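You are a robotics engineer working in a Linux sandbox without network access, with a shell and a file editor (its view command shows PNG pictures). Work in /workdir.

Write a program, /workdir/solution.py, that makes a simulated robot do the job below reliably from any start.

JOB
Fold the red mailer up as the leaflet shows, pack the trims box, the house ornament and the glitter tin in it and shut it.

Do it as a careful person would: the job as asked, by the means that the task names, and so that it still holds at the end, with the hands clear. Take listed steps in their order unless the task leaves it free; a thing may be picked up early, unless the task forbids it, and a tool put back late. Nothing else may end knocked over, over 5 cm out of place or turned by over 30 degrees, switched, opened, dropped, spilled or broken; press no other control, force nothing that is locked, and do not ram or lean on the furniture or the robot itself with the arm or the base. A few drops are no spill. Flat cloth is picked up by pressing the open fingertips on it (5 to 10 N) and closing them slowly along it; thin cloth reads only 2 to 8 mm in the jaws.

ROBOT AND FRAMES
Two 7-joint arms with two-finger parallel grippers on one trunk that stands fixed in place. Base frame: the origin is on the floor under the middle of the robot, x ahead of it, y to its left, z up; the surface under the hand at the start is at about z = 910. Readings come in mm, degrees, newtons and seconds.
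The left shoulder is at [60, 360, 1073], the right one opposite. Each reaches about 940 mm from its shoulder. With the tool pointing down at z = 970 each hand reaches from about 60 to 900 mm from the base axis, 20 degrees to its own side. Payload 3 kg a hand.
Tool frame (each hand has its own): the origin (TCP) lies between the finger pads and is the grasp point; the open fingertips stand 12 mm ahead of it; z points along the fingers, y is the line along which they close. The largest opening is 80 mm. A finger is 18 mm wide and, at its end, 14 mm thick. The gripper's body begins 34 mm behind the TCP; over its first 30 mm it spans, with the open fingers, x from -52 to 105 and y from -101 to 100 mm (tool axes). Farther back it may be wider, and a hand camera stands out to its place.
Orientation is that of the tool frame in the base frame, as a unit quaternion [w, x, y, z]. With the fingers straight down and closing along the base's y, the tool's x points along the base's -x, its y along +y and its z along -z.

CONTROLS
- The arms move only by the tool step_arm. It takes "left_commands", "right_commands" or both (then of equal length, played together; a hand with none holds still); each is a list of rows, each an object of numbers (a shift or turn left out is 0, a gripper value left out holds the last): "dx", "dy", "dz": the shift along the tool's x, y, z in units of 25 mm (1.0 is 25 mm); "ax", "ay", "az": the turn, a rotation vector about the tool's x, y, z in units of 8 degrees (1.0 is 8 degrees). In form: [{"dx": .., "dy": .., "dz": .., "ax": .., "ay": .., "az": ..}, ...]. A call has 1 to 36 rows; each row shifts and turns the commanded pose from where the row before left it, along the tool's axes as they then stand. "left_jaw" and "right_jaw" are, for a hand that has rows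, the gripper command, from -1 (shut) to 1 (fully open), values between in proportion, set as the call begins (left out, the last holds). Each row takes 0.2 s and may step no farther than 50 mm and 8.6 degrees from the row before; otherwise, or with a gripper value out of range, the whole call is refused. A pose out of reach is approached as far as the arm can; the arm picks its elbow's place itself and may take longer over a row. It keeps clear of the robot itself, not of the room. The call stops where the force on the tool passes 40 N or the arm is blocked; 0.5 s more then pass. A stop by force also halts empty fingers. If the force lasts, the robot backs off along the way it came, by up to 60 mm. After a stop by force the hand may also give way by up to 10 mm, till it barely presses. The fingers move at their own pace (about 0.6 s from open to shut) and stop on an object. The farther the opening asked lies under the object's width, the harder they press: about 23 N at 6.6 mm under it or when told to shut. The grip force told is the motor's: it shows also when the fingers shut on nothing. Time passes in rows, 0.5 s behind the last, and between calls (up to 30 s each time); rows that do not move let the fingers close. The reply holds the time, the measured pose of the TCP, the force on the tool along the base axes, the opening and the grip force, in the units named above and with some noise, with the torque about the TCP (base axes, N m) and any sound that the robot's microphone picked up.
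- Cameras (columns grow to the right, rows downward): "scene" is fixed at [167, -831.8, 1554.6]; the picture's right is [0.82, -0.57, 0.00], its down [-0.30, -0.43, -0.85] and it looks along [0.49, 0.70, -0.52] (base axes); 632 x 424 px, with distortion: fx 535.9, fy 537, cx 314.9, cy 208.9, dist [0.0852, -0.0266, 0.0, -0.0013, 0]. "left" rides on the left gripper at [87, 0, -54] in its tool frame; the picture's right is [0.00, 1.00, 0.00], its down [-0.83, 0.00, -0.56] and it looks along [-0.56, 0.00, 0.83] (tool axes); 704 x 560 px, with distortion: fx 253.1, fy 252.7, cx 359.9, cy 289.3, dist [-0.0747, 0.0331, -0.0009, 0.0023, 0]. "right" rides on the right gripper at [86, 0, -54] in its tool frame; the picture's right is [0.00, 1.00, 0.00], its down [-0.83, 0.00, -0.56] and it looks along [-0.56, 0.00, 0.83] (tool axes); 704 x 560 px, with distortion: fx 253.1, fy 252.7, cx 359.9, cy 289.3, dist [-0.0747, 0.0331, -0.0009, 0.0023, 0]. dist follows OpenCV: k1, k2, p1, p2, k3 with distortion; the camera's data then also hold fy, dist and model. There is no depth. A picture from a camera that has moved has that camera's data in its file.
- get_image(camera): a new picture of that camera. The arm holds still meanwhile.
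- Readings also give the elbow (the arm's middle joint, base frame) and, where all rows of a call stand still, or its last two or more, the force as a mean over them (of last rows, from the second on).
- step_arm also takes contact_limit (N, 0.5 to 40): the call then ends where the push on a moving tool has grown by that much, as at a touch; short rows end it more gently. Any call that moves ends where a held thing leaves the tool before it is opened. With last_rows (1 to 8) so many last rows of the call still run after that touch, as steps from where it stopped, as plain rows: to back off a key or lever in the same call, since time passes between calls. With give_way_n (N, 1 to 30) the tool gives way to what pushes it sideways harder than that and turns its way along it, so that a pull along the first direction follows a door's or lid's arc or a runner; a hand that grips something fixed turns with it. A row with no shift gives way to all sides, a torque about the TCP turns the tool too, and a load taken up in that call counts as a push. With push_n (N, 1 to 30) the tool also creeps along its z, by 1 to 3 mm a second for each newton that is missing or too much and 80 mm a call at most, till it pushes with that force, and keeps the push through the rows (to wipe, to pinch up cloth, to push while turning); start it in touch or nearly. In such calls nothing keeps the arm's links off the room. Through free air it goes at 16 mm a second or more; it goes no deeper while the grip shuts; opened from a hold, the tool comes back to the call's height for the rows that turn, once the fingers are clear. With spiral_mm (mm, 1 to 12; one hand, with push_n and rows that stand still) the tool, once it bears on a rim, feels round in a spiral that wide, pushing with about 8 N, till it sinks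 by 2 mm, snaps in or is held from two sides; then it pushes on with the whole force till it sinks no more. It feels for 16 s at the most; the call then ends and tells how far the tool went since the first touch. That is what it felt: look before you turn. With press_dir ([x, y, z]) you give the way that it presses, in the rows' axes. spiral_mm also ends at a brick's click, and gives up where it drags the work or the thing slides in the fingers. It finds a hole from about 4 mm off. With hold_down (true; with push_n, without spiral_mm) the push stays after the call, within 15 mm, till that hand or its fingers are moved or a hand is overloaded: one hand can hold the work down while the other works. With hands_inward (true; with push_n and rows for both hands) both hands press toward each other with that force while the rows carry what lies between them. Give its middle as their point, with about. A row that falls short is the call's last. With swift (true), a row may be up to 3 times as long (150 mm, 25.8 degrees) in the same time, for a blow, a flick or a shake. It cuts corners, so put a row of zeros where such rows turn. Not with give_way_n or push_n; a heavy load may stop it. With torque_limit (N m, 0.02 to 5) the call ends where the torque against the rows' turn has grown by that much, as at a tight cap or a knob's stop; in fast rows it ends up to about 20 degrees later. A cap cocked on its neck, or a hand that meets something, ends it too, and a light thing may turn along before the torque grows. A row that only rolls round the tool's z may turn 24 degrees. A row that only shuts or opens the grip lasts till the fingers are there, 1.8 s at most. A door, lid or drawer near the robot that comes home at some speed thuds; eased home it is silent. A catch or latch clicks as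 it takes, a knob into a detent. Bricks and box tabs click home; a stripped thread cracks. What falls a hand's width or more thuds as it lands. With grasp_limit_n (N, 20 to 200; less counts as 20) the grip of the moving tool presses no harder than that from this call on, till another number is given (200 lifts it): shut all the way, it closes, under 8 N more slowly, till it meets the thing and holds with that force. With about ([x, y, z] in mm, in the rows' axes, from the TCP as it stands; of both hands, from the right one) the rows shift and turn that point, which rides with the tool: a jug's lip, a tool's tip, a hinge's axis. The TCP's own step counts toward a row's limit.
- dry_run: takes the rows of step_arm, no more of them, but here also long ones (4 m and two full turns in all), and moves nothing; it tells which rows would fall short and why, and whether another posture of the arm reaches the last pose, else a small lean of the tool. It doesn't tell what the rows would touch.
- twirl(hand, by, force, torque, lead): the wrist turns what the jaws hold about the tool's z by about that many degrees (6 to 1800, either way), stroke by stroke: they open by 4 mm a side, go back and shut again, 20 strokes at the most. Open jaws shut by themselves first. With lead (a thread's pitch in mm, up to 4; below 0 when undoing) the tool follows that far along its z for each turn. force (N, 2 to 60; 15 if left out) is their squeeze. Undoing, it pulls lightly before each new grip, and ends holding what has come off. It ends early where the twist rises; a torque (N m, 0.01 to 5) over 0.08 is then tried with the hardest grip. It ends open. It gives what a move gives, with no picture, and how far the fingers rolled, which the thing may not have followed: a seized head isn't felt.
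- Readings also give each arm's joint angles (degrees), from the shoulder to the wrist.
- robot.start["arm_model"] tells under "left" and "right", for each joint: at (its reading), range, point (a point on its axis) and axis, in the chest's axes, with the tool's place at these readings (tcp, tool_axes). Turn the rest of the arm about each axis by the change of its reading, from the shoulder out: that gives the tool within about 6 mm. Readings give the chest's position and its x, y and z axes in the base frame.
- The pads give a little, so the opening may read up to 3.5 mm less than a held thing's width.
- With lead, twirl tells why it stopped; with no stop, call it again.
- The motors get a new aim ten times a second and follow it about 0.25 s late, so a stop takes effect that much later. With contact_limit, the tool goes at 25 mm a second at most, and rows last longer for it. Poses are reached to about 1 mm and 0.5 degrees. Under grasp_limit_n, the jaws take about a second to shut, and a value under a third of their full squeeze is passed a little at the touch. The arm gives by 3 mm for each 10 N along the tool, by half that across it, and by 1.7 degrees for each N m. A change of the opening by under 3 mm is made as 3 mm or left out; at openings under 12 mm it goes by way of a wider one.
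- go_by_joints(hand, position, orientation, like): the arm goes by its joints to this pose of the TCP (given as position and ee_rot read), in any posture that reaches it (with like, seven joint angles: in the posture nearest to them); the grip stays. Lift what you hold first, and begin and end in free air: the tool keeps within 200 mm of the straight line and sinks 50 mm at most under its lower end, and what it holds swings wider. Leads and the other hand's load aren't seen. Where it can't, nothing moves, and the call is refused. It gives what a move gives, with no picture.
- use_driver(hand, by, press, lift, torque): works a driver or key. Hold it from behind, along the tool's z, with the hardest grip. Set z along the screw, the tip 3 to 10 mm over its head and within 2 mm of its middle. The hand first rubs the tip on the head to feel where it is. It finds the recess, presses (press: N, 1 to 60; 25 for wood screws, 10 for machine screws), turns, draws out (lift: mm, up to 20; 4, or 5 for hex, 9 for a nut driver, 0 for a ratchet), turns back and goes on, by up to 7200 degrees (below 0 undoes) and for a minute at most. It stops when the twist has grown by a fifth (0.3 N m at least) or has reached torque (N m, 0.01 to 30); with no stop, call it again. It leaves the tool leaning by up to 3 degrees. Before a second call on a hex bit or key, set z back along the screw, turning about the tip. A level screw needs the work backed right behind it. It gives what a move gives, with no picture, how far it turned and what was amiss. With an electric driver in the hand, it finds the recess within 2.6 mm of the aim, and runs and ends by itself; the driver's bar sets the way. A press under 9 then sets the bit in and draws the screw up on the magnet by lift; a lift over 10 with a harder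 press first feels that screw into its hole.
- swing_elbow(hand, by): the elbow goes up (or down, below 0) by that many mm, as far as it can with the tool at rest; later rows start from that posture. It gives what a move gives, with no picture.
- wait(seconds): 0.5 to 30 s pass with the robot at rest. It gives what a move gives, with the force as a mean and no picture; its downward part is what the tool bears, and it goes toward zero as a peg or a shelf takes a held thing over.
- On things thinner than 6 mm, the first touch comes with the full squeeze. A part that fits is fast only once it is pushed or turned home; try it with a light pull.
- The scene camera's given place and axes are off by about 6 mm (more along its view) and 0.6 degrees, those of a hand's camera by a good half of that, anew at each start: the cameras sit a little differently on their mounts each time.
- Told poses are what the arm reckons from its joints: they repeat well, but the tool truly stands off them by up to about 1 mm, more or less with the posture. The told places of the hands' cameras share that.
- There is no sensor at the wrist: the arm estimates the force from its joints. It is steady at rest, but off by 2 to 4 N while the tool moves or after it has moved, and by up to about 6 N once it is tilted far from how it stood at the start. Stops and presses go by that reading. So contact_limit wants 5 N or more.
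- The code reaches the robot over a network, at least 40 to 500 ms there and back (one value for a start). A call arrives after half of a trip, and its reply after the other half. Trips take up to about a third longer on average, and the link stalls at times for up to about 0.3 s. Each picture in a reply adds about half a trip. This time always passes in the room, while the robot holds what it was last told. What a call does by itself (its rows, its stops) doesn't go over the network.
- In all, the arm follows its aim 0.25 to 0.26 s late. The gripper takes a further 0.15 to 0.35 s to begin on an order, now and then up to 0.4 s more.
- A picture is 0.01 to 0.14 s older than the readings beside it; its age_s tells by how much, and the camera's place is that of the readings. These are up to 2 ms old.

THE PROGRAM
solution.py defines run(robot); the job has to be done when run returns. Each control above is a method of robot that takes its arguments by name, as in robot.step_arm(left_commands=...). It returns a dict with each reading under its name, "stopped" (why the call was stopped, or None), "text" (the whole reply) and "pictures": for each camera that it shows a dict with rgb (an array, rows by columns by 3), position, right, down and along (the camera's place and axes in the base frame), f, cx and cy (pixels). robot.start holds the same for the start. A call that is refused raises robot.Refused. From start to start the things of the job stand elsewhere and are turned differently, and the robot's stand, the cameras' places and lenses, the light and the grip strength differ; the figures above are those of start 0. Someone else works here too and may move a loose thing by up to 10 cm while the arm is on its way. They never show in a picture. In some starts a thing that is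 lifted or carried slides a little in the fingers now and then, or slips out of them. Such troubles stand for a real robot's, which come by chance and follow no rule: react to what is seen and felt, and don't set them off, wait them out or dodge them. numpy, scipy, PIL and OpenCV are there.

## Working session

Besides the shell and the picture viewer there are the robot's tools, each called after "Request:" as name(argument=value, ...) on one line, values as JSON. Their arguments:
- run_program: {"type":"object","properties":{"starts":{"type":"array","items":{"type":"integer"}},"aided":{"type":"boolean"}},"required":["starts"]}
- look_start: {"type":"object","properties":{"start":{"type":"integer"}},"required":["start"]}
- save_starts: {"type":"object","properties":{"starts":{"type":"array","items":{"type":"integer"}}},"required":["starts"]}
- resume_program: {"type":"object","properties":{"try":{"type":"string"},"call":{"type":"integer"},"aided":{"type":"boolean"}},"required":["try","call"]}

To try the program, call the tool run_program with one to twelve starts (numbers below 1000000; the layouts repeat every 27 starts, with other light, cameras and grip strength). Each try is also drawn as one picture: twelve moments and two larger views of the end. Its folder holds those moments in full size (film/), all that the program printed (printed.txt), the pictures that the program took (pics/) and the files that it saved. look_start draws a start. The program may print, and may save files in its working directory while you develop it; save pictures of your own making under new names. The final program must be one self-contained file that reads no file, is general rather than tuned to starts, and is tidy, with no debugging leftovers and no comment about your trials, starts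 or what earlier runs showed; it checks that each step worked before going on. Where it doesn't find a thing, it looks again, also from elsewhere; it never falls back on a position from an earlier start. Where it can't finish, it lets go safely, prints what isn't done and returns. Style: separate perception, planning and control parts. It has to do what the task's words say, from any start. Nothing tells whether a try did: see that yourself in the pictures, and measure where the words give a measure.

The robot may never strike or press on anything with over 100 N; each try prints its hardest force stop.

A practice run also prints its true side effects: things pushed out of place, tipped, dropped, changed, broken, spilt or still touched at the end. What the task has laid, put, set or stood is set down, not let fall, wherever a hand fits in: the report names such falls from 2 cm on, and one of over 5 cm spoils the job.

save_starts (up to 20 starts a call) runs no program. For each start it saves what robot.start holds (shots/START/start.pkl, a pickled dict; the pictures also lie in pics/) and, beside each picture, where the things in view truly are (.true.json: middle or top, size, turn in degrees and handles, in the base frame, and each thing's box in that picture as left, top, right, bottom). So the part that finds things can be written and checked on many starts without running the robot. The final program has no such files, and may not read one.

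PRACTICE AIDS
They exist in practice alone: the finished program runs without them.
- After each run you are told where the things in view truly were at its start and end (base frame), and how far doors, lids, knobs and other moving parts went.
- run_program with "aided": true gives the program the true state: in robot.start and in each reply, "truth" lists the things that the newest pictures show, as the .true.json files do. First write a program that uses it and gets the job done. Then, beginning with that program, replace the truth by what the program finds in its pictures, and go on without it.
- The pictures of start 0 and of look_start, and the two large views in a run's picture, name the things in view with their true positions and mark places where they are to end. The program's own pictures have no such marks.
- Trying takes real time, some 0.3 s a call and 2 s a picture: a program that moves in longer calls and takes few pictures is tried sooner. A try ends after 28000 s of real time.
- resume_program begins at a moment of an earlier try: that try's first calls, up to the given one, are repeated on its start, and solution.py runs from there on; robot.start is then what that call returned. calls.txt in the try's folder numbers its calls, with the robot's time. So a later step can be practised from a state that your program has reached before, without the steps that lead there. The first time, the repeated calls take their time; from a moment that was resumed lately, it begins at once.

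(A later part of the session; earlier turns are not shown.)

```bash
cd /workdir; ls; cat src/p3_things.py
```

```text
__pycache__
build.sh
dev.py
drop.py
dv.py
e1.py
e2.py
e3.py
e4.py
e5.py
e6.py
e7.py
ed.py
fake.py
geo.py
kin.py
kin2.py
last.sh
lay.py
lib.py
m1.png
m142.png
main.py
main_v108.py
main_v118.py
main_v145.py
main_v152.py
main_v157.py
main_v158.py
main_v159.py
main_v161.py
main_v168.py
mock.py
mock2.py
mont.py
o1.txt
o2.txt
pics
rm.py
rooms.pkl
runs
s2.pkl
seq.py
shots
solution.py
src
src_bak1
src_bak10
src_bak11
src_bak12
src_bak13
src_bak14
src_bak15
src_bak2
src_bak3
src_bak4
src_bak5
src_bak6
src_bak7
src_bak8
src_bak9
start0
t1.py
t10.py
t11.py
t12.py
t13.py
t14.py
t15.py
t16.py
t17.py
t18.py
t19.py
t2.py
t20.py
t21.py
t22.py
t23.py
t24.py
t25.py
t26.py
t27.py
t28.py
t29.py
t3.py
t30.py
t31.py
t32.py
t33.py
t34.py
t35.py
t36.py
t37.py
t38.py
t39.py
t4.py
t40.py
t41.py
t42.py
t43.py
t44.py
t45.py
t46.py
t47.py
t48.py
t49.py
t5.py
t50.py
t51.py
t52.py
t6.py
t7.py
t8.py
t9.py
tr.sh
tr1.sh
view
vw.py
wrapper_solution.py


def top_colours(name, x, y):
    """How a thing that lies on the dark counter looks from above, at these places on it."""
    white = (225, 225, 225)
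    if name == "trims box":
        layers = [(True, (55, 105, 65)), ((y > -10) & (np.abs(x) < (32 - y) * 0.345), white),
                  ((np.abs(x) < 19) & (np.abs(y + 24.5) < 4), (105, 145, 115))]
    elif name == "house ornament":
        column, row = np.abs(np.abs(x) - 13.7) < 7, np.abs(wrap(y - 3, 28.3)) < 7
        layers = [(True, (70, 70, 75)), (column | row, (125, 125, 125)), (column & row, white),
                  ((np.abs(x) < 5.5) & (y < -12), (150, 55, 60)),
                  ((np.abs(x) < 5.5) & (np.abs(y - 8) < 5.5), (215, 185, 100))]
    else:
        radius, angle = np.hypot(x, y), np.abs(wrap(bearing(x, y), 60))
        out, aside = radius * cos(angle), radius * sin(angle)
        twigs = (aside < 4) & ((np.abs(out - aside - 9) < 1) | (np.abs(out - aside - 13) < 0.7))
        layers = [(True, (55, 85, 160)), ((radius < 18) & ((aside < 0.9) | twigs), white)]
    colours = np.full((*x.shape, 3), 50, np.float32)
    for where, colour in layers:
        colours[where & (depth_in(THINGS[name], x, y) > 0)] = colour
    return colours


def depth_in(outline, x, y):
    """How far places lie inside a convex, counter-clockwise outline."""
    outline = np.array(outline, float)
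    sides = np.roll(outline, -1, 0) - outline
    sides /= np.linalg.norm(sides, axis=1, keepdims=True)
    return np.min([dx * (y - b) - dy * (x - a) for (a, b), (dx, dy) in zip(outline, sides)], 0)


def features(rgb):
    """Brightness and, weighted more, two colour differences."""
    return (rgb @ np.array([[0.33, 1.5, -0.5], [0.33, -1.5, -0.5], [0.33, 0, 1]])).astype(np.float32)


def detail(view, points, state):
    """How many pixels of the view a square mm of a level face at the points fills."""
    to_eye = view.pose(state)[:3, 3] - points
    return view.focal.prod() * np.maximum(to_eye[..., 2], 0) / np.linalg.norm(to_eye, axis=-1) ** 3


def in_sight(view, points, state):
    """Which points neither the robot nor the mailer hides."""
    eye = view.pose(state)[:3, 3]
    clear = RIMS.depths(panel_poses(state), eye, points - eye) > 1
    return clear & (sample(view.shown, view.project(points, state)) > 0.99)


def search_things(views, state, names, grid, z):
    """Looks for the things' tops at that height. Gives the likeliest poses of each thing's foot."""
    points, blend, weights = grid.points(z), 0, 1e-9
    for view in views:
        pixels = view.project(points, state)
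        weight = (sample(view.shown, pixels) * detail(view, points, state) ** 2)[..., None]
        blend, weights = blend + weight * sample(view.rgb, pixels), weights + weight
    seen = cv2.GaussianBlur(features(blend / weights), (0, 0), 2 / grid.cell)
    patch = Grid((-16 * grid.cell, 17 * grid.cell), (-16 * grid.cell, 17 * grid.cell), grid.cell)
    found = {}
    for name in names:
        yaws, scores = np.arange(0, 60 if name == "glitter tin" else 360, 12), []
        for yaw in yaws:
            x, y, _ = np.moveaxis(apply(turn("z", -yaw), patch.points(0)), -1, 0)
            pattern = cv2.GaussianBlur(features(top_colours(name, x, y)), (0, 0), 2 / grid.cell)
            mask = np.float32(depth_in(THINGS[name], x, y) > -7)
            pattern = (pattern - pattern[mask > 0].mean(0)) * mask[..., None]
            sums, squares = (cv2.filter2D(image, -1, mask) for image in (seen, seen ** 2))
            spread = np.sqrt(np.maximum(squares - sums ** 2 / mask.sum(), 0).sum(-1) + 100 * mask.sum())
            match = sum(cv2.filter2D(seen[..., k], -1, pattern[..., k]) for k in range(3))
            scores.append(match / spread / np.linalg.norm(pattern))
        best = np.max(scores, 0)
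        peaks = np.argwhere(best == ndimage.maximum_filter(best, int(30 / grid.cell)))
        peaks = peaks[np.argsort(-best[tuple(peaks.T)])[:3]]
        found[name] = [flat_pose(*grid.place(peak), z - THING_HEIGHT,
                                 yaws[np.argmax([score[tuple(peak)] for score in scores])]) for peak in peaks]
    return found


def fit_thing(views, state, name, pose, spread=(10, 10, 0, 0, 0, 15)):
    """Fits a thing's pose to the views, as freely as the spread (three shifts, three turns) says.
    Gives the pose and how well its top matches, from 0 to 1."""
    grid = Grid((-42, 42.1), (-42, 42.1), 0.5)
    inside = depth_in(THINGS[name], grid.x, grid.y)[::3, ::3] > 2
    points = grid.points(THING_HEIGHT)[::3, ::3][inside]
    pattern = cv2.GaussianBlur(features(top_colours(name, grid.x, grid.y)), (0, 0), 2.4)[::3, ::3][inside]

    def standard(values, use):
        """Without the even slope that glare adds, and of unit spread."""
        ramps = points[use] / 20
        values = values - ramps @ np.linalg.lstsq(ramps, values, rcond=None)[0]
        return values.ravel() / np.sqrt((values ** 2).sum(1).mean() + 25)

    def moved(change):
        values = [change.get(k, 0.0) for k in range(6)]
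        return pose @ make_pose(values[:3], Rotation.from_rotvec(values[3:], True).as_matrix())

    def pairs(change):
        for view, use in usable:
            pixels = view.project(apply(moved(change), points[use]), state)
            yield standard(features(sample(view.rgb, pixels)), use), standard(pattern[use], use)

    def misses(change):
        return np.concatenate([seen - wanted for seen, wanted in pairs(change)])

    usable = [(view, in_sight(view, apply(pose, points), state)) for view in views]
    usable = [(view, use) for view, use in usable if use.mean() > 0.5]
    sharpness = [detail(view, pose[:3, 3], state) * use.mean() ** 4 for view, use in usable]
    usable = [pair for pair, sharp in zip(usable, sharpness) if sharp > max(sharpness) / 3]
    if not usable:
        return pose, 0.0
    spread = {k: value for k, value in enumerate(spread) if value}
    change = prior = dict.fromkeys(spread, 0.0)
    for _ in range(9):
        change, _ = solve(misses, change, prior, spread, 1.5, nudge=0.4)
    return moved(change), max(np.corrcoef(*pair)[0, 1] for pair in pairs(change))


def body_points(name):
    return np.array([(x, y, z) for x, y in THINGS[name] for z in (0, THING_HEIGHT)], float)


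def rests(name):
    """The poses in which a fallen thing can lie over the origin: face down, or on an edge along x."""
    outline = np.array(THINGS[name], float)
    yield turn("y", 180, (0, 0, THING_HEIGHT / 2))
    for a, b in list(zip(outline, np.roll(outline, -1, 0)))[:1 if name == "glitter tin" else 3]:
        pose = turn("x", 90) @ turn("z", -bearing(*(b - a)))
        points = apply(pose, body_points(name))
        yield shift(*-(points.min(0) + points.max(0) * (1, 1, 0)) / (2, 2, 1)) @ pose


def colour_mask(view, name):
    """The pixels that may show a thing from any side: patches of its colour, with what is printed on them."""
    r, g, b = cv2.split(view.rgb)
    white = (view.rgb.min(-1) > 1.7 * np.median(view.rgb.min(-1)[view.red < 0.5])) & (view.red < 0.5)
    tint = {"trims box": (g - np.maximum(r, b)) / (g + 12), "glitter tin": (b - np.maximum(r, g)) / (b + 12)}
    mask = np.uint8((tint[name] > 0.16 if name in tint else white) * view.shown)
    mask = cv2.morphologyEx(mask, cv2.MORPH_CLOSE, np.ones((5, 5)))
    for outline in cv2.findContours(mask, cv2.RETR_EXTERNAL, cv2.CHAIN_APPROX_SIMPLE)[0] if name in tint else ():
        cv2.fillConvexPoly(mask, cv2.convexHull(outline), 1)
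    return mask * np.uint8(view.shown)


def search_fallen(views, state, name, ways):
    """Looks for a thing by its colour and its silhouettes alone, as it rests in one of these ways. Gives
    how well they match, from 0 to 1, the level pose under it and how it rests on that."""
    z = state["z"]
    masks, body = [colour_mask(view, name) for view in views], body_points(name)

    def match(place, rest):
        scores = []
        for view, mask in zip(views, masks):
            pixels = view.project(apply(flat_pose(*place[:2], z, place[2]) @ rest, body), state)
            if sample(view.shown, pixels).mean() > 0.8:
                corner = np.maximum(pixels.min(0).astype(int) - 8, 0)
                window = tuple(map(slice, corner[::-1], pixels.max(0).astype(int)[::-1] + 9))
                inside = cv2.fillConvexPoly(np.zeros_like(mask[window]),
                                            cv2.convexHull(np.int32((pixels - corner) * 8)), 1, shift=3)
                near = cv2.dilate(inside, np.ones((11, 11)))
                union = (inside * view.shown[window] + (near - inside) * mask[window]).sum()
                scores.append((inside & mask[window]).sum() / union)
        return sum(scores) / (len(scores) + 0.1)

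    guesses = []
    for view, mask in zip(views, masks):
        _, _, blobs, middles = cv2.connectedComponentsWithStats(mask)
        eye, rays = view.pose(state)[:3, 3], view.rays(middles[1:], state)
        for area, ray in zip(blobs[1:, cv2.CC_STAT_AREA], rays):
            distance = (z + 20 - eye[2]) / min(ray[2], -0.01)
            if distance < 700 and 500 < area * distance ** 2 / view.focal.prod() < 9000:
                guesses += [((*(eye + ray * distance)[:2], yaw), rest) for yaw in range(0, 360, 30) for rest in ways]
    best = (0.0, None, None)
    for place, rest in sorted(guesses, key=lambda guess: -match(*guess))[:12]:
        for step in (12, 8, 6, 4, 3, 2, 1.5, 1):
            place = max((place + step * np.array(way) for way in itertools.product((0, -1, 1), repeat=3)),
                        key=lambda option: match(option, rest))
        best = max(best, (match(place, rest), flat_pose(*place[:2], z, place[2]), rest), key=lambda fit: fit[0])
    return best


def bare_counter(view, state):
    """Which pixels have the colour of the counter round the mailer, which of these aren't inside a
    rough patch, as a dark thing's are, and which are smooth."""
    ring = apply(mailer_pose(state), [(280 * cos(a), 70 + 260 * sin(a), 0) for a in range(0, 360, 3)])
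    ring = view.project(ring, state)
    colours = sample(view.rgb, ring)[sample(view.shown, ring) > 0.99]
    if len(colours) < 15:
        return np.zeros((3, *view.shown.shape), np.float32)
    level = colours.mean(1)
    relative = (view.rgb + 10) / (np.median(colours[level <= np.percentile(level, 70)], 0) + 10)
    plain = (relative.max(-1) < 1.9) & (np.ptp(relative, axis=-1) < 0.22 * relative.mean(-1))
    shade = np.log(relative.mean(-1))
    rough = np.abs(cv2.GaussianBlur(shade, (0, 0), 0.8) - cv2.GaussianBlur(shade, (0, 0), 3))
    rough = cv2.GaussianBlur(rough, (0, 0), 3)
    patches = cv2.erode(cv2.dilate(np.uint8(rough > 0.04), np.ones((7, 7))), np.ones((19, 19))) > 0
    return np.float32([plain, plain & ~patches, plain & (rough < 0.02)]) * view.shown


def find_counter_edge(views, state):
    """The counter's front edge as (x at y = 0, x per y), or None. Seen from over the counter it is
    a long line of change, with bare counter behind it, that keeps its place from view to view."""
    grid = Grid((200, 760), (-400, 520), 2.0)
    slopes = np.arange(-0.06, 0.061, 0.003)
    lines, seen, bare = 0, 1, 0
    for view in views:
        pixels = grid.pixels(view, state["z"], state)
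        colours = np.log(cv2.GaussianBlur(sample(view.rgb, pixels), (7, 1), 0) + 15)
        change = np.minimum(np.linalg.norm(np.gradient(colours, axis=0), axis=-1), 0.2)
        blank = cv2.dilate(sample(view.red, pixels), np.ones((9, 9))) > 0.5
        plain = sample(bare_counter(view, state)[0], pixels)
        shown = (sample(view.shown, pixels) > 0.99) & ~blank
        seen, bare = seen + shown.sum(1), bare + (plain * shown).sum(1)
        change *= np.roll(cv2.blur(plain, (1, 9)), -8, 0) * (shown & (grid.x < view.pose(state)[0, 3] - 10))
        change *= np.minimum(detail(view, grid.points(state["z"]), state), 0.5)
        shears = [np.array([[1, 0, 0], [k, 1, k * grid.corner[1] / grid.cell]]) for k in slopes]
        sums = np.array([cv2.warpAffine(change, shear, change.shape[::-1],
                                        flags=cv2.WARP_INVERSE_MAP + cv2.INTER_LINEAR).sum(1) for shear in shears])
        lines = lines + np.sqrt(np.maximum(sums - ndimage.median_filter(sums, (1, 15)), 0) + 0.5) - np.sqrt(0.5)
    bare, seen = (np.roll(ndimage.uniform_filter1d(1.0 * counts, 61), -34) for counts in (bare, seen))
    lines *= (bare / seen) ** 2
    k, row = np.unravel_index(lines[:, 2:-2].argmax(), lines[:, 2:-2].shape)
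    peak = lines[k, row:row + 5]
    if peak.max() < 1:
        return None
    return grid.corner[0] + grid.cell * np.average(row + np.arange(5), weights=peak ** 2), slopes[k]


MAP = Grid((300, 1204), (-700, 700), 4.0)
LEVELS = np.array([3, 12, 24, 40, 60, 85, 110, 150, 200, 260])


def carve_heights(views, state):
    """How high something may stand on each cell of the MAP: all that no view sees through to bare
    counter."""
    grid = Grid((302, 1200), (-698, 700), 2 * MAP.cell)
    points = np.array([grid.points(state["z"] + level) for level in LEVELS])
    open_ground, free = np.zeros(grid.x.shape, bool), np.zeros(points.shape[:-1], bool)
    for view in views:
        plain, even, smooth = bare_counter(view, state)
        pixels = view.project(points, state)
        open_ground |= sample(cv2.erode(even, np.ones((3, 3))), pixels[0]) > 0.99
        free |= sample(smooth, pixels) > 0.99
        free[LEVELS > 100] |= sample(cv2.erode(plain, np.ones((7, 7))), pixels[LEVELS > 100]) > 0.99
    open_ground |= ndimage.binary_dilation(grid.cover(blank_outlines(mailer_pose(state))))
    heights = np.concatenate([[0], LEVELS[1:], [500]])[np.cumprod(~free, 0).sum(0)]
    return np.where(ndimage.binary_dilation(~open_ground), heights, 0.0).repeat(2, 0).repeat(2, 1)


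def slope_heights(views, state, place):
    """The same where a printed face, such as the leaflet's, leans back behind a place. Two views
    show such a face alike only if it is taken to lie where it does."""
    greys = [np.log(view.rgb.mean(-1) + 20) for view in views]
    prints = [(cv2.GaussianBlur(grey, (0, 0), 1.5) - cv2.GaussianBlur(grey, (0, 0), 6)) * view.shown
              for grey, view in zip(greys, views)]

    def likeness(y, height, face, pool):
        foot, skew, lean = face
        points = np.stack([foot + skew * (y - place[1]) + lean * height, y, state["z"] + height], -1)
        a, b = (sample(image, view.project(points, state)) for image, view in zip(prints, views))
        return pool(a * b) / np.sqrt((pool(a * a) + 1e-3) * (pool(b * b) + 1e-3))

    patch = np.meshgrid(place[1] + np.arange(-120, 121, 6), np.arange(10, 151, 5.0))
    face, steps = np.array([place[0] + 110, 0, 0.6]), np.array([7, 0.08, 0.16])
    for counts in ((13, 3, 2), (2, 2, 2), (2, 2, 2), (2, 2, 2)):
        options = face + steps * list(itertools.product(*(range(-count, count + 1) for count in counts)))
        face, steps = max(options, key=lambda option: likeness(*patch, option, np.mean)), steps / 2
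    behind = MAP.x - face[0] - face[1] * (MAP.y - place[1])
    heights = np.maximum(behind, 0) / max(face[2], 0.1)
    alike = likeness(MAP.y, heights, face, partial(ndimage.gaussian_filter, sigma=24 / MAP.cell)) > 0.6
    return np.where(alike & (behind > -20) & (likeness(*patch, face, np.mean) > 0.6), heights + 10, 500)
```

```bash
cd /workdir; cat src/p3_world.py; cat src/p6_job.py
```

```text
class World:
    """What is known of the mailer, the things and the cameras' mounts."""

    MOUNT_SPREAD = {key: size * (1.7 if camera == "scene" else 1) for camera, keys in MOUNT_KEYS.items()
                    for key, size in zip(keys, (3.5, 3.5, 4.5, 0.35, 0.35, 0.35))}

    def __init__(self, z):
        self.state = {**dict.fromkeys([*CREASES, *self.MOUNT_SPREAD, "x", "y", "yaw"], 0.0), "z": z}
        self.things = {}                         # name: the pose of its foot
        self.rests = {}                          # name: how it rests on that, if it isn't face up
        self.packed = {}                         # name: that pose in the mailer's frame
        self.locked = set()                      # creases that can't move any more

    @property
    def mailer(self):
        return mailer_pose(self.state)

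    def expect(self, pose):
        self.accept({**self.state, "x": pose[0, 3], "y": pose[1, 3], "yaw": yaw_of(pose)})

    def calibrate(self, views, freedom=1.0):
        """Fits the cameras' mounts together with the flat blank. Tells whether all agrees."""
        spread = {key: size * freedom for key, size in self.MOUNT_SPREAD.items()}
        self.state, share = fit_mailer(views, self.state, {"x": 20, "y": 20, "yaw": 5, **spread})
        return share > 0.7

    def accept(self, state):
        self.state = state
        self.things.update({name: self.mailer @ pose for name, pose in self.packed.items()})

    def track(self, views, moved, suspects, lost):
        """The mailer's state and the share of its rims found. moved: crease: the angle it should now
        have; suspects: the creases that may stand at any angle."""
        fits = []
        for prior in ({**self.state, **moved}, self.state)[:1 + bool(moved)]:
            fits.append(self._measure_folds(views, *self.locate(views, prior, moved, lost), suspects))
            if fits[-1][1] > 0.78:
                break
        return max(fits, key=lambda fit: fit[1])

    def locate(self, views, prior, moved=(), lost=False):
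        """The mailer's state, near the prior one or shifted, and the share of its rims found.
        lost: it may have got far away."""
        fit = self._fit(views, prior, moved)
        for enough, scans in ((0.75, ((24, 11), (8, 5))), (0.5 * lost, ((55, 11), (24, 7), (8, 5)))):
            if fit[1] < enough:
                overlap, state = Overlap(views), prior
                for step, count in scans:
                    offsets = np.array(sorted(np.arange(-5, 6) * step, key=abs)[:count])
                    state = overlap.scan(state, x=state["x"] + offsets, y=state["y"] + offsets)
                    state = overlap.scan(state, yaw=state["yaw"] + offsets / 4)
                other = self._fit(views, state, moved)
                if other[1] > fit[1] + 0.05:
                    fit = other
        return fit

    def _fit(self, views, prior, moved):
        spread = {name: 8 if name in moved else 2 for name in CREASES if name not in self.locked}
        return fit_mailer(views, prior, {"x": 8, "y": 8, "yaw": 4, **spread})

    def _measure_folds(self, views, state, share, suspects):
        """Tries every angle for the creases whose panels don't clearly show where the state has them."""
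        overlap, angles, changed = Overlap(views), np.arange(-15.0, 127, 3), []
        expected, found = rim_support(views, state)
        for name in suspects:
            if name in self.locked or found @ BEYOND[name] > 0.65 * expected @ BEYOND[name] + 2:
                continue
            options = [{**state, name: angle} for angle in (state[name], *angles)]
            supports = [rim_support(views, option) for option in options]
            scores = np.array([np.dot((-0.45, 1), support).sum() + overlap(option) / 10
                               for support, option in zip(supports, options)])
            best = scores.argmax()
            if scores[best] > scores[0] + 3.5 and supports[best][1] @ BEYOND[name] > 4:
                state, (expected, found) = options[best], supports[best]
                changed.append(name)
        return self._fit(views, state, changed) if changed else (state, share)

    def find_things(self, views, names, height=0.0):
        """Searches the counter for things. Gives the names of those that were not found."""
        grid, z = Grid((350, 1020), (-600, 600), 3.0), self.state["z"] + height + THING_HEIGHT
        missing = []
        for name, guesses in search_things(views, self.state, names, grid, z).items():
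            pose, match = max((fit_thing(views, self.state, name, guess) for guess in guesses), key=lambda fit: fit[1])
            if match > GOOD_MATCH[name]:
                self.things[name] = pose
                self.rests.pop(name, None)
            else:
                missing.append(name)
        return missing

    def find_fallen(self, views, name, ways=None):
        """Tells whether a thing that doesn't show its top was found. ways: how it may rest, if that is known."""
        match, pose, rest = search_fallen(views, self.state, name, ways or list(rests(name)))
        if match > 0.62:
            self.things[name], self.rests[name] = pose, rest
        return match > 0.62

    def standing_height(self, name):
        """How high a thing is that has come to stand on an edge; 0 if it lies flat."""
        height = apply(self.rests.get(name, np.eye(4)), body_points(name))[:, 2].max()
        return height * (height > 2 * THING_HEIGHT)

    def track_packed(self, views):
        """Follows the things in the box, which slide about when that is jolted."""
        for name, last in self.packed.items():
            guesses = [self.mailer @ shift(u, v) @ last for u in (0, -7, 7, -14, 14) for v in (0, -8, 8)]
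            pose, match = max((fit_thing(views, self.state, name, guess) for guess in guesses), key=lambda fit: fit[1])
            if match > 0.84 and name not in self.rests:
                self.things[name], self.packed[name] = pose, inverse(self.mailer) @ pose

    def outer_edge(self, name):
        """How far to the side a packed thing reaches, where the lid's wings come down deepest."""
        u, v, _ = apply(self.packed[name], wire_points(body_points(name), 21)).T
        return np.abs(u[np.abs(v) < 28]).max(initial=0)

    def track_thing(self, views, name):
        """Tells whether the thing was found again, at its last place or elsewhere."""
        if name in self.rests:
            return self.find_fallen(views, name, [self.rests[name]])
        pose, match = fit_thing(views, self.state, name, self.things[name])
        if match > GOOD_MATCH[name] - 0.25 * (displacement(name, pose, self.things[name]) < 9):
            self.things[name] = pose
            return True
        return not self.find_things(views, [name])


def displacement(name, a, b):
    """How far a thing's outline lies apart in two poses."""
    outline = [(0, 0, 0)] if name == "glitter tin" else [(x, y, 0) for x, y in THINGS[name]]
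    return np.linalg.norm(apply(a, outline) - apply(b, outline), axis=1).max()


GOOD_MATCH = {"trims box": 0.82, "house ornament": 0.82, "glitter tin": 0.66}


# =================================================================================================
# The job
# =================================================================================================

OTHER = {"right": "left", "left": "right"}
SURVEY = ((0, 70, -100, 20, 240), (-40, 80, -160, 32, 230), (-40, 170, 115, -20, 250))
SEARCH = ((600, -150), (720, -50), (520, -280), (620, 250), (700, -300), (700, 400))


class Worker:
    """Looks and moves relative to the mailer. A left hand's poses are the right one's, mirrored."""

    def __init__(self, robot):
        self.arms, self.world = Arms(robot), World(910.0)
        self.room = self.work_pose = None
        self.setbacks = 0                        # how often the present step has gone wrong
        self.cramps = 0                          # and how often that was for lack of room or reach

    def at(self, hand, pose):
        return self.world.mailer @ mirrored(pose, SIDES[hand])

    def go(self, hand, *poses, jaw=None, **options):
        self.arms.move({hand: [self.at(hand, pose) for pose in poses]},
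                       None if jaw is None else {hand: jaw}, **options)

    def go_both(self, right, left, **options):
        self.arms.move({"right": [self.at("right", pose) for pose in right],
                        "left": [self.at("left", pose) for pose in left]}, **options)

    def here(self, hand, measured=False):
        pose = self.arms.pose(hand) if measured else self.arms.aim[hand]
        return mirrored(inverse(self.world.mailer) @ pose, SIDES[hand])

    def approach(self, hand, *poses, jaw):
        """From free air to the first pose, which the hand turns for in the lobby, and on."""
        self.go(hand, make_pose(LOBBY, poses[0]), jaw=jaw)
        self.arms.forget(hand)
        self.go(hand, *poses, settle=True)

    def retire(self, hand, lookout=LOOKOUTS[0]):
        """From free air to the lookout."""
        here = self.here(hand)
        if np.abs(here - lookout).max() > 12:
            far = np.linalg.norm(here[:3, 3] - LOOKOUTS[0][:3, 3]) > 70
            lobby = make_pose((*LOBBY[:2], max(LOBBY[2], here[2, 3])), here)
            self.go(hand, *[lobby] * int(far), lookout, lookout)
        self.arms.forget(hand)
        self.arms.take_posture(hand, ELBOW_UP)

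    def look(self, moved=None):
        """Brings the hands to their lookouts and measures the mailer, with more views if it isn't as
        expected. moved: crease: the angle it should now have."""
        world, views, moved = self.world, [], moved or {}
        suspects = sorted(CREASES, key=lambda name: name not in moved) if self.setbacks else moved
        for lookout, cameras in zip(LOOKOUTS, (SIDES, (*SIDES, "scene"))):
            for hand in SIDES:
                self.retire(hand, lookout)
            views += [self.arms.view(camera) for camera in cameras]
            state, share = world.track(views, moved, suspects, lost=self.setbacks > 0)
            if share > 0.62 and all(abs(state[name] - moved.get(name, world.state[name])) < 15 for name in CREASES):
                break
        if share < 0.6:
            raise Trouble("the mailer isn't seen as it should be")
        world.accept(state)
        world.track_packed(views)

    def drift(self, *hands):
        """How far the hands' cameras show the mailer off its place, and the share of its rims found."""
        state, share = self.world.locate([self.arms.view(hand) for hand in hands], self.world.state)
        return np.linalg.norm(mailer_pose(state)[:3, 3] - self.world.mailer[:3, 3]), share

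    def check_place(self, *hands):
        """Makes sure, just before a touch, that the mailer is still where it was measured."""
        distance, share = self.drift(*hands)
        if share > 0.55 and distance > 6:
            raise Trouble("the mailer has moved")
        if share < 0.35 and not self.setbacks:
            raise Trouble("the mailer isn't seen where it was")

    def shut_on_card(self, hand, least=1.5, most=8.0):
        if not least < self.arms.set_jaws(hand, 0) < most:
            raise Trouble(f"the {hand} hand missed the card")

    def hold_front(self, hand, u, height=34.0, pitch=0.0):
        """Pinches the front wall. Gives the hand's pose."""
        pose = front_pinch(u, self.world.state["front"], height, pitch)
        self.approach(hand, make_pose((u + 20, FRONT_V - 10, 160), pose), raised(pose, 70), jaw=36)
        self.check_place(hand)
        self.go(hand, pose, step=15, settle=True)
        self.shut_on_card(hand)
        return pose

    def hold_side(self, hand):
        """Pinches the hand's own side wall, once that is rolled in. Gives the hand's pose."""
        self.approach(hand, shift(x=60) @ backed(SIDE_HOLD, 90), backed(SIDE_HOLD, 60), jaw=34)
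        self.check_place(hand)
        self.go(hand, SIDE_HOLD, step=15, settle=True)
        self.shut_on_card(hand, 5, 13)
        return SIDE_HOLD

    def let_go(self, hand, opening=30.0, distance=60.0):
        self.arms.set_jaws(hand, opening, rows=3)
        self.go(hand, backed(self.here(hand), distance))
        self.arms.forget(hand)

    def hold_down(self, hand, pose, force=25.0):
        self.arms.press(hand, self.at(hand, pose), force)

    def crease(self, hand, wall, pose_at, tool_point, angles, goal):
        """Presses a wall on through the angles till it is at the goal or resists. Gives the last."""
        for angle in angles:
            self.go(hand, pose_at(angle), pose_at(angle))
            if fold_reached(self.here(hand, True), tool_point, wall) > goal or self.arms.force(hand)[2] > 20:
                break
        return angle

    def require(self, names, least, most=180):
        for name in names:
            if not least <= self.world.state[name] <= most:
                raise Trouble(f"the {name} stands at {self.world.state[name]:.0f} degrees")


class Layout(Worker):
    """Surveys the counter, moves the things about and lays the blank out at the counter's edge."""

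    def overlook(self, station):
        """Both hands look at the flat blank from one of the survey's stations."""
        ahead, aside, azimuth, pitch, distance = station
        x, y, z = np.clip(apply(self.world.mailer, BLANK_MIDDLE), (520, 0, 0), (640, 180, 2000))
        poses = {hand: placed((x + ahead, y - side * aside, z), downward(side * azimuth, pitch), (0, 0, distance))
                 for hand, side in SIDES.items()}
        self.travel(**poses)
        return [self.arms.view(hand) for hand in SIDES]

    def travel(self, **poses):
        """Up, over and down."""
        aim = self.arms.aim
        self.arms.move({hand: [risen(hand, aim[hand], 0.9 * max(pose[2, 3] - aim[hand][2, 3], 0)), pose, pose, pose]
                        for hand, pose in poses.items()}, settle=True)
        self.arms.forget(*poses)

    def stand_by(self, hand, aside=380):
        self.travel(**{hand: placed((430, 10 - aside * SIDES[hand], self.world.state["z"] + 290), downward(180))})

    def glance(self, place, azimuth, pitch, y):
        """A view from a place overhead, in a list: by the hand that works at that y, or else by the
        other one. The list is empty if neither gets there."""
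        for hand in sorted(SIDES, key=lambda hand: SIDES[hand] * (y - 150)):
            with suppress(OutOfReach):
                self.stand_by(OTHER[hand])
                self.travel(**{hand: placed(place, downward(azimuth * SIDES[hand], pitch))})
                return [self.arms.view(hand)]
        return []

    def survey(self):
        world = self.world
        first = [self.arms.view(*pair) for pair in self.arms.robot.start["pictures"].items()]
        world.state, _ = search_blank(first, world.state)
        views = [view for station in SURVEY for view in self.overlook(station)] + [self.arms.view("scene")]
        world.state, _ = search_blank(views, world.state)
        if not world.calibrate(views):
            raise Trouble("the flat blank wasn't found")
        edge = find_counter_edge(views + first, world.state)
        if edge is None:
            raise Trouble("the counter's edge wasn't found")
        for aside in (190, 380):
            self.stand_by("right", aside)
            views.append(self.arms.view("right"))
        for name in world.find_things(views, THINGS):
            views += self.seek(name)
        self.room = Room(carve_heights(views + first, world.state), world.state["z"], edge).without(world.things)
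        self.work_pose = choose_work_pose(self.room)

    def seek(self, name):
        """Looks for a thing from above, where it was last and here and there. Gives the views."""
        world, views, stations = self.world, [], list(SEARCH)
        if name in world.things:
            x, y = world.things[name][:2, 3]
            stations.insert(0, (min(x - 30, 700), y))
        for x, y in stations:
            latest = self.glance((x, y, world.state["z"] + 290), 180, 10, y)
            views += latest
            if found := latest and not world.find_things(latest, [name]):
                break
        if found or name in world.things and world.find_fallen(views, name):
            near = self.look_down(name)          # in a single view a thing on its edge can pass for a flat one
            if found and world.track_thing(near, name) or world.find_fallen(near, name):
                return views
        raise Trouble(f"the {name} wasn't found")

    def look_down(self, name):
        """Two views straight down, beside a thing."""
        x, y, z = self.world.things[name][:3, 3]
        views = [view for ahead, aside in ((-50, -50), (0, 50))
                 for view in self.glance((min(x + ahead, 790), y + aside, z + 260), -20, -35, y)]
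        if not views:
            raise OutOfReach(f"no hand gets over the {name}")
        return views

    def look_round(self, name):
        """Sees more exactly how much room there is round a thing."""
        views, state = self.look_down(name), self.world.state
        self.room = self.room.lowered(np.minimum(carve_heights(views, state),
                                                 slope_heights(views, state, self.world.things[name][:2, 3])))
        if not self.world.track_thing(views, name):
            self.seek(name)

    def look_at_blank(self):
        views = self.overlook(SURVEY[0])
        state, share = self.world.locate(views, self.world.state)
        if share < 0.7:
            views += self.overlook(SURVEY[1])
            state, share = self.world.locate(views, search_blank(views, state)[0])
        if share < 0.6:
            raise Trouble("the flat blank wasn't found")
        self.world.expect(mailer_pose(state))

    def room_for(self, name, state=None, but=None):
        """The room with the mailer and the other things in it."""
        others = {other: pose for other, pose in self.world.things.items() if other not in (name, but)}
        return self.room.holding(others, state or self.world.state)

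    def routes(self, name, hand, end, points, loaded=False):
        """Ways for the hand to a pose, the best first."""
        start, places = self.arms.aim[hand], [LOBBY]
        if loaded:
            places += itertools.product((190, 240, 290), (-25, 30), (start[2, 3] - self.room.z, 115))
        detours = [apply(self.world.mailer, np.multiply(place, (side, 1, 1))) for place in places
                   for side in (1, -1) if place is LOBBY or side * (self.world.state["y"] - start[1, 3]) > 0]
        ways = plan_routes(self.room_for(name), hand, start, end, points, [start[:3, 3]] * loaded + detours, loaded)
        return [poses for cost, poses in ways if cost < ways[0][0] + 8]

    def choose_grasp(self, name, plain, sequel=None):
        """The hand, its grasp in the thing's frame and its way there; None if none has room.
        sequel(hand, grasp): the ranked ways to go on from a grasp."""
        pose = self.world.things[name]
        grasps = plan_grasps(self.room_for(name), name, pose, plain)
        if sequel:
            grasps = ranked([(cost + way[0], hand, grasp) for cost, hand, grasp in thinned(grasps, pose)
                             for way in sequel(hand, grasp)[:1]], np.inf)
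        for _, hand, grasp in grasps[:12]:
            self.stand_by(OTHER[hand])
            route = self.routes(name, hand, way_down(pose @ grasp)[0], hand_points(GRASP_OPENING))[0]
            if self.arms.reaches({hand: route + way_down(pose @ grasp)}):
                return hand, grasp, route
        return None

    def come_over(self, hand, name, route, dazzled=False):
        """Takes the route to above a thing. Tells whether that is still where it was. dazzled: glare
        hides it from there, and views from elsewhere have just shown it in its place."""
        before = self.world.things[name]
        self.arms.move({hand: [*route, route[-1]]}, {hand: GRASP_OPENING}, settle=True)
        self.arms.forget(hand)
        if not self.world.track_thing([self.arms.view(hand)], name) and not dazzled:
            self.seek(name)
            return False
        return displacement(name, before, self.world.things[name]) < 10

    def pick_up(self, name, plain, sequel=None):
        """Takes a thing, with a plain grasp or with any; makes room for that first if need be.
        Gives the hand and its pose in the thing's frame."""
        looked, dazzled, wary = False, False, True
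        for _ in range(8):
            place = self.world.things[name]
            if self.world.standing_height(name):
                self.topple(name)
            elif choice := self.choose_grasp(name, plain, sequel):
                hand, grasp, route = choice
                if not self.come_over(hand, name, route, dazzled):
                    dazzled = displacement(name, place, self.world.things[name]) < 10
                    continue
                try:
                    if self.grip(hand, name, grasp, wary):
                        return hand, grasp
                    wary = False
                except Blocked:
                    self.map_obstacle(hand, name)
            elif not looked:
                self.look_round(name)
                looked = True
            elif plain and self.choose_grasp(name, False):
                self.park(name, self.room.reserving([], self.work_pose))
            else:
                self.make_room(name)
        raise Trouble(f"the {name} could not be taken")

    def grip(self, hand, name, grasp, wary):
        """From above a thing down to it and, with it, up a little. Tells whether it was caught.
        wary: a last look from close by has to show it in its place."""
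        arms, world, place = self.arms, self.world, self.world.things[name]
        above, near, pose = way_down(place @ grasp)
        arms.move({hand: [near]}, step=10, contact_limit=12, settle=True)
        if not wary or world.track_thing([arms.view(hand)], name) and displacement(name, place, world.things[name]) < 8:
            arms.move({hand: [pose]}, step=8, contact_limit=12)
            if 44 < arms.set_jaws(hand, 0, rows=5) < 64:
                arms.move({hand: [raised(pose, 10), near]}, step=15, carrying=True)
                return True
            arms.set_jaws(hand, GRASP_OPENING)
        arms.move({hand: [near, above]}, step=20)
        arms.forget(hand)
        return False

    def map_obstacle(self, hand, name):
        """What stopped a hand over a thing may stand under either end of the gripper. A look tells."""
        ends = [[(x, y * side, -40) for x, y in ((-19, 60), (19, 60), (19, 101), (-19, 101))] for side in (1, -1)]
        self.room = self.room.filled(apply(self.arms.pose(hand), ends))
        print(f"The {hand} hand met something beside the {name}.")
        self.arms.go_back()
        self.look_round(name)

    def make_room(self, name):
        """Takes away a neighbour that hems a thing in, or else pushes the thing."""
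        things = self.world.things
        distances = {other: np.linalg.norm(things[other][:3, 3] - things[name][:3, 3]) for other in things
                     if other != name and other not in self.world.packed}
        neighbour = next((other for other in sorted(distances, key=distances.get)
                          if distances[other] < 170 and self.choose_grasp(other, False)), None)
        helps = neighbour and plan_grasps(self.room_for(name, None, neighbour), name, things[name], False)
        if not helps and self.push_free(name):
            return
        if not neighbour:
            raise OutOfReach(f"there is no room to take the {name}")
        self.park(neighbour, self.room.reserving([], self.work_pose, things[name]))

    def push_free(self, name):
        """Pushes a thing that is hemmed in to where it can be taken. Tells whether there is a way."""
        for _, hand, poses, end in plan_pushes(self.room_for(name), name, self.world.things[name])[:10]:
            if self.push(name, hand, poses):
                self.world.things[name] = end
                self.seek(name)
                return True
        return False

    def topple(self, name):
        """Lays a thing flat that has come to stand on an edge."""
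        ways = plan_topples(self.room_for(name), name, self.world.things[name], self.world.standing_height(name))
        if not any(self.push(name, hand, poses) for _, hand, poses in ways[:10]):
            raise OutOfReach(f"there is no room to lay the {name} flat")
        self.seek(name)

    def push(self, name, hand, poses):
        """Takes the shut fingers down to the first pose, through the others and up, if the arm can."""
        arms = self.arms
        self.stand_by(OTHER[hand])
        route = self.routes(name, hand, raised(way_down(poses[0])[0], 30), hand_points(0))[0]
        if not arms.reaches({hand: route + poses}):
            return False
        arms.move({hand: route}, {hand: 0}, settle=True)
        arms.move({hand: way_down(poses[0])}, step=10)
        arms.move({hand: poses}, step=5)
        arms.move({hand: way_down(poses[-2])[::-1]}, step=15, settle=True)
        arms.forget(hand)
        return True

    def carry(self, hand, name, grasp, *poses):
        load = apply(inverse(grasp), thing_points(name) - (0, 0, 8))
        routes = self.routes(name, hand, poses[0], np.vstack([hand_points(50), load]), loaded=True)
        route = next((route for route in routes[:8] if self.arms.reaches({hand: route})), routes[0])
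        self.arms.move({hand: [*route, *poses[1:], poses[-1]]}, step=25, carrying=True, settle=True)

    def park(self, name, taken):
        """Sets a thing down where it is out of the way and easy to take."""
        arms, things = self.arms, self.world.things

        def spots(hand, grasp):
            later = self.room_for(name, open_box(self.work_pose))
            return plan_parking(self.room_for(name), later, taken, name, things[name], hand, grasp)

        hand, grasp = self.pick_up(name, False, spots)
        spot = next((spot for _, spot in spots(hand, grasp)[:10] if arms.reaches({hand: way_down(spot @ grasp)})),
                    things[name])
        above, near, pose = way_down(spot @ grasp)
        self.carry(hand, name, grasp, near)
        arms.move({hand: [raised(pose, 0.7)] * 2}, step=8, carrying=True)
        arms.set_jaws(hand, GRASP_OPENING)
        arms.forget(hand)
        things[name] = spot
        self.come_over(hand, name, [near, above])

    def lay_out(self):
        """Clears the way and slides the blank till its front wall stands out over the edge."""
        for name in THINGS if self.setbacks else ():
            self.seek(name)
        seen, unsettled = False, set() if self.setbacks else set(THINGS)
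        for _ in range(24):
            off = inverse(self.work_pose) @ self.world.mailer
            arrived = abs(off[0, 3]) < 12 and -10 < off[1, 3] < 3 and abs(yaw_of(off)) < 2
            path = [self.world.mailer] if arrived else plan_slide(self.room, self.world.mailer, self.work_pose)
            taken = self.room.reserving(path, self.work_pose)
            gaps = {name: taken.clearance([pose], thing_points(name))[0] for name, pose in self.world.things.items()}
            movers = [name for name in sorted(gaps, key=gaps.get)
                      if gaps[name] < 4 or arrived and name in unsettled and self.is_awkward(name)]
            if movers:
                self.park(movers[0], taken)
                unsettled.discard(movers[0])
                seen = False
            elif not seen:
                self.look_at_blank()
                seen = True
            elif arrived:
                return
            else:
                self.slide(path)
                seen = False
        raise Trouble("the blank didn't get to the counter's edge")

    def is_awkward(self, name):
        """Whether a thing will be hard to take once the box stands in the arm's way."""
        later = self.room_for(name, open_box(self.room.handy_pose(self.work_pose[1, 3])))
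        return not ranked(plan_grasps(later, name, self.world.things[name], False), 2)

    def slide(self, path):
        """Slides the blank along as much of the path as the hands can with one hold, and as it follows."""
        arms = self.arms

        def cage(poses, gap, height=0.0):
            return {hand: [raised(pose @ notch_pose(*notch, gap), height) for pose in poses]
                    for hand, notch in notches.items()}

        for count, notches in plan_strokes(self.room.holding(self.world.things), path)[:8]:
            above, stroke = cage(path[:1], 5, 60), cage([*path[:count:3], path[count - 1]], 0)
            if arms.reaches({hand: above[hand] + stroke[hand] for hand in SIDES}):
                break
        else:
            raise OutOfReach("the blank can't be slid from where it lies")
        arms.move(cage(path[:1] * 3, 5, 60), dict.fromkeys(SIDES, NOTCH_OPENING), settle=True)
        arms.forget(*SIDES)
        self.check_place(*SIDES)
        try:
            arms.move(cage(path[:1], 5, 5), step=15, settle=True)
            arms.move(cage(path[:1], 5, -0.4), step=2)
            arms.move(cage(path[:1], 0.8, -0.4), step=3)
            for stage in np.array_split(np.array(path[:count]), 1 + count // 5):
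                arms.move(cage(stage, 0.8, -0.4), step=9, contact_limit=22)
                self.world.expect(stage[-1])
                if self.drift(*SIDES)[0] > 10:
                    break
            arms.move(cage(stage[-1:], 2, 6), step=3)
        finally:
            arms.move({hand: [raised(arms.aim[hand], 55)] for hand in SIDES}, step=20)
            arms.forget(*SIDES)
```

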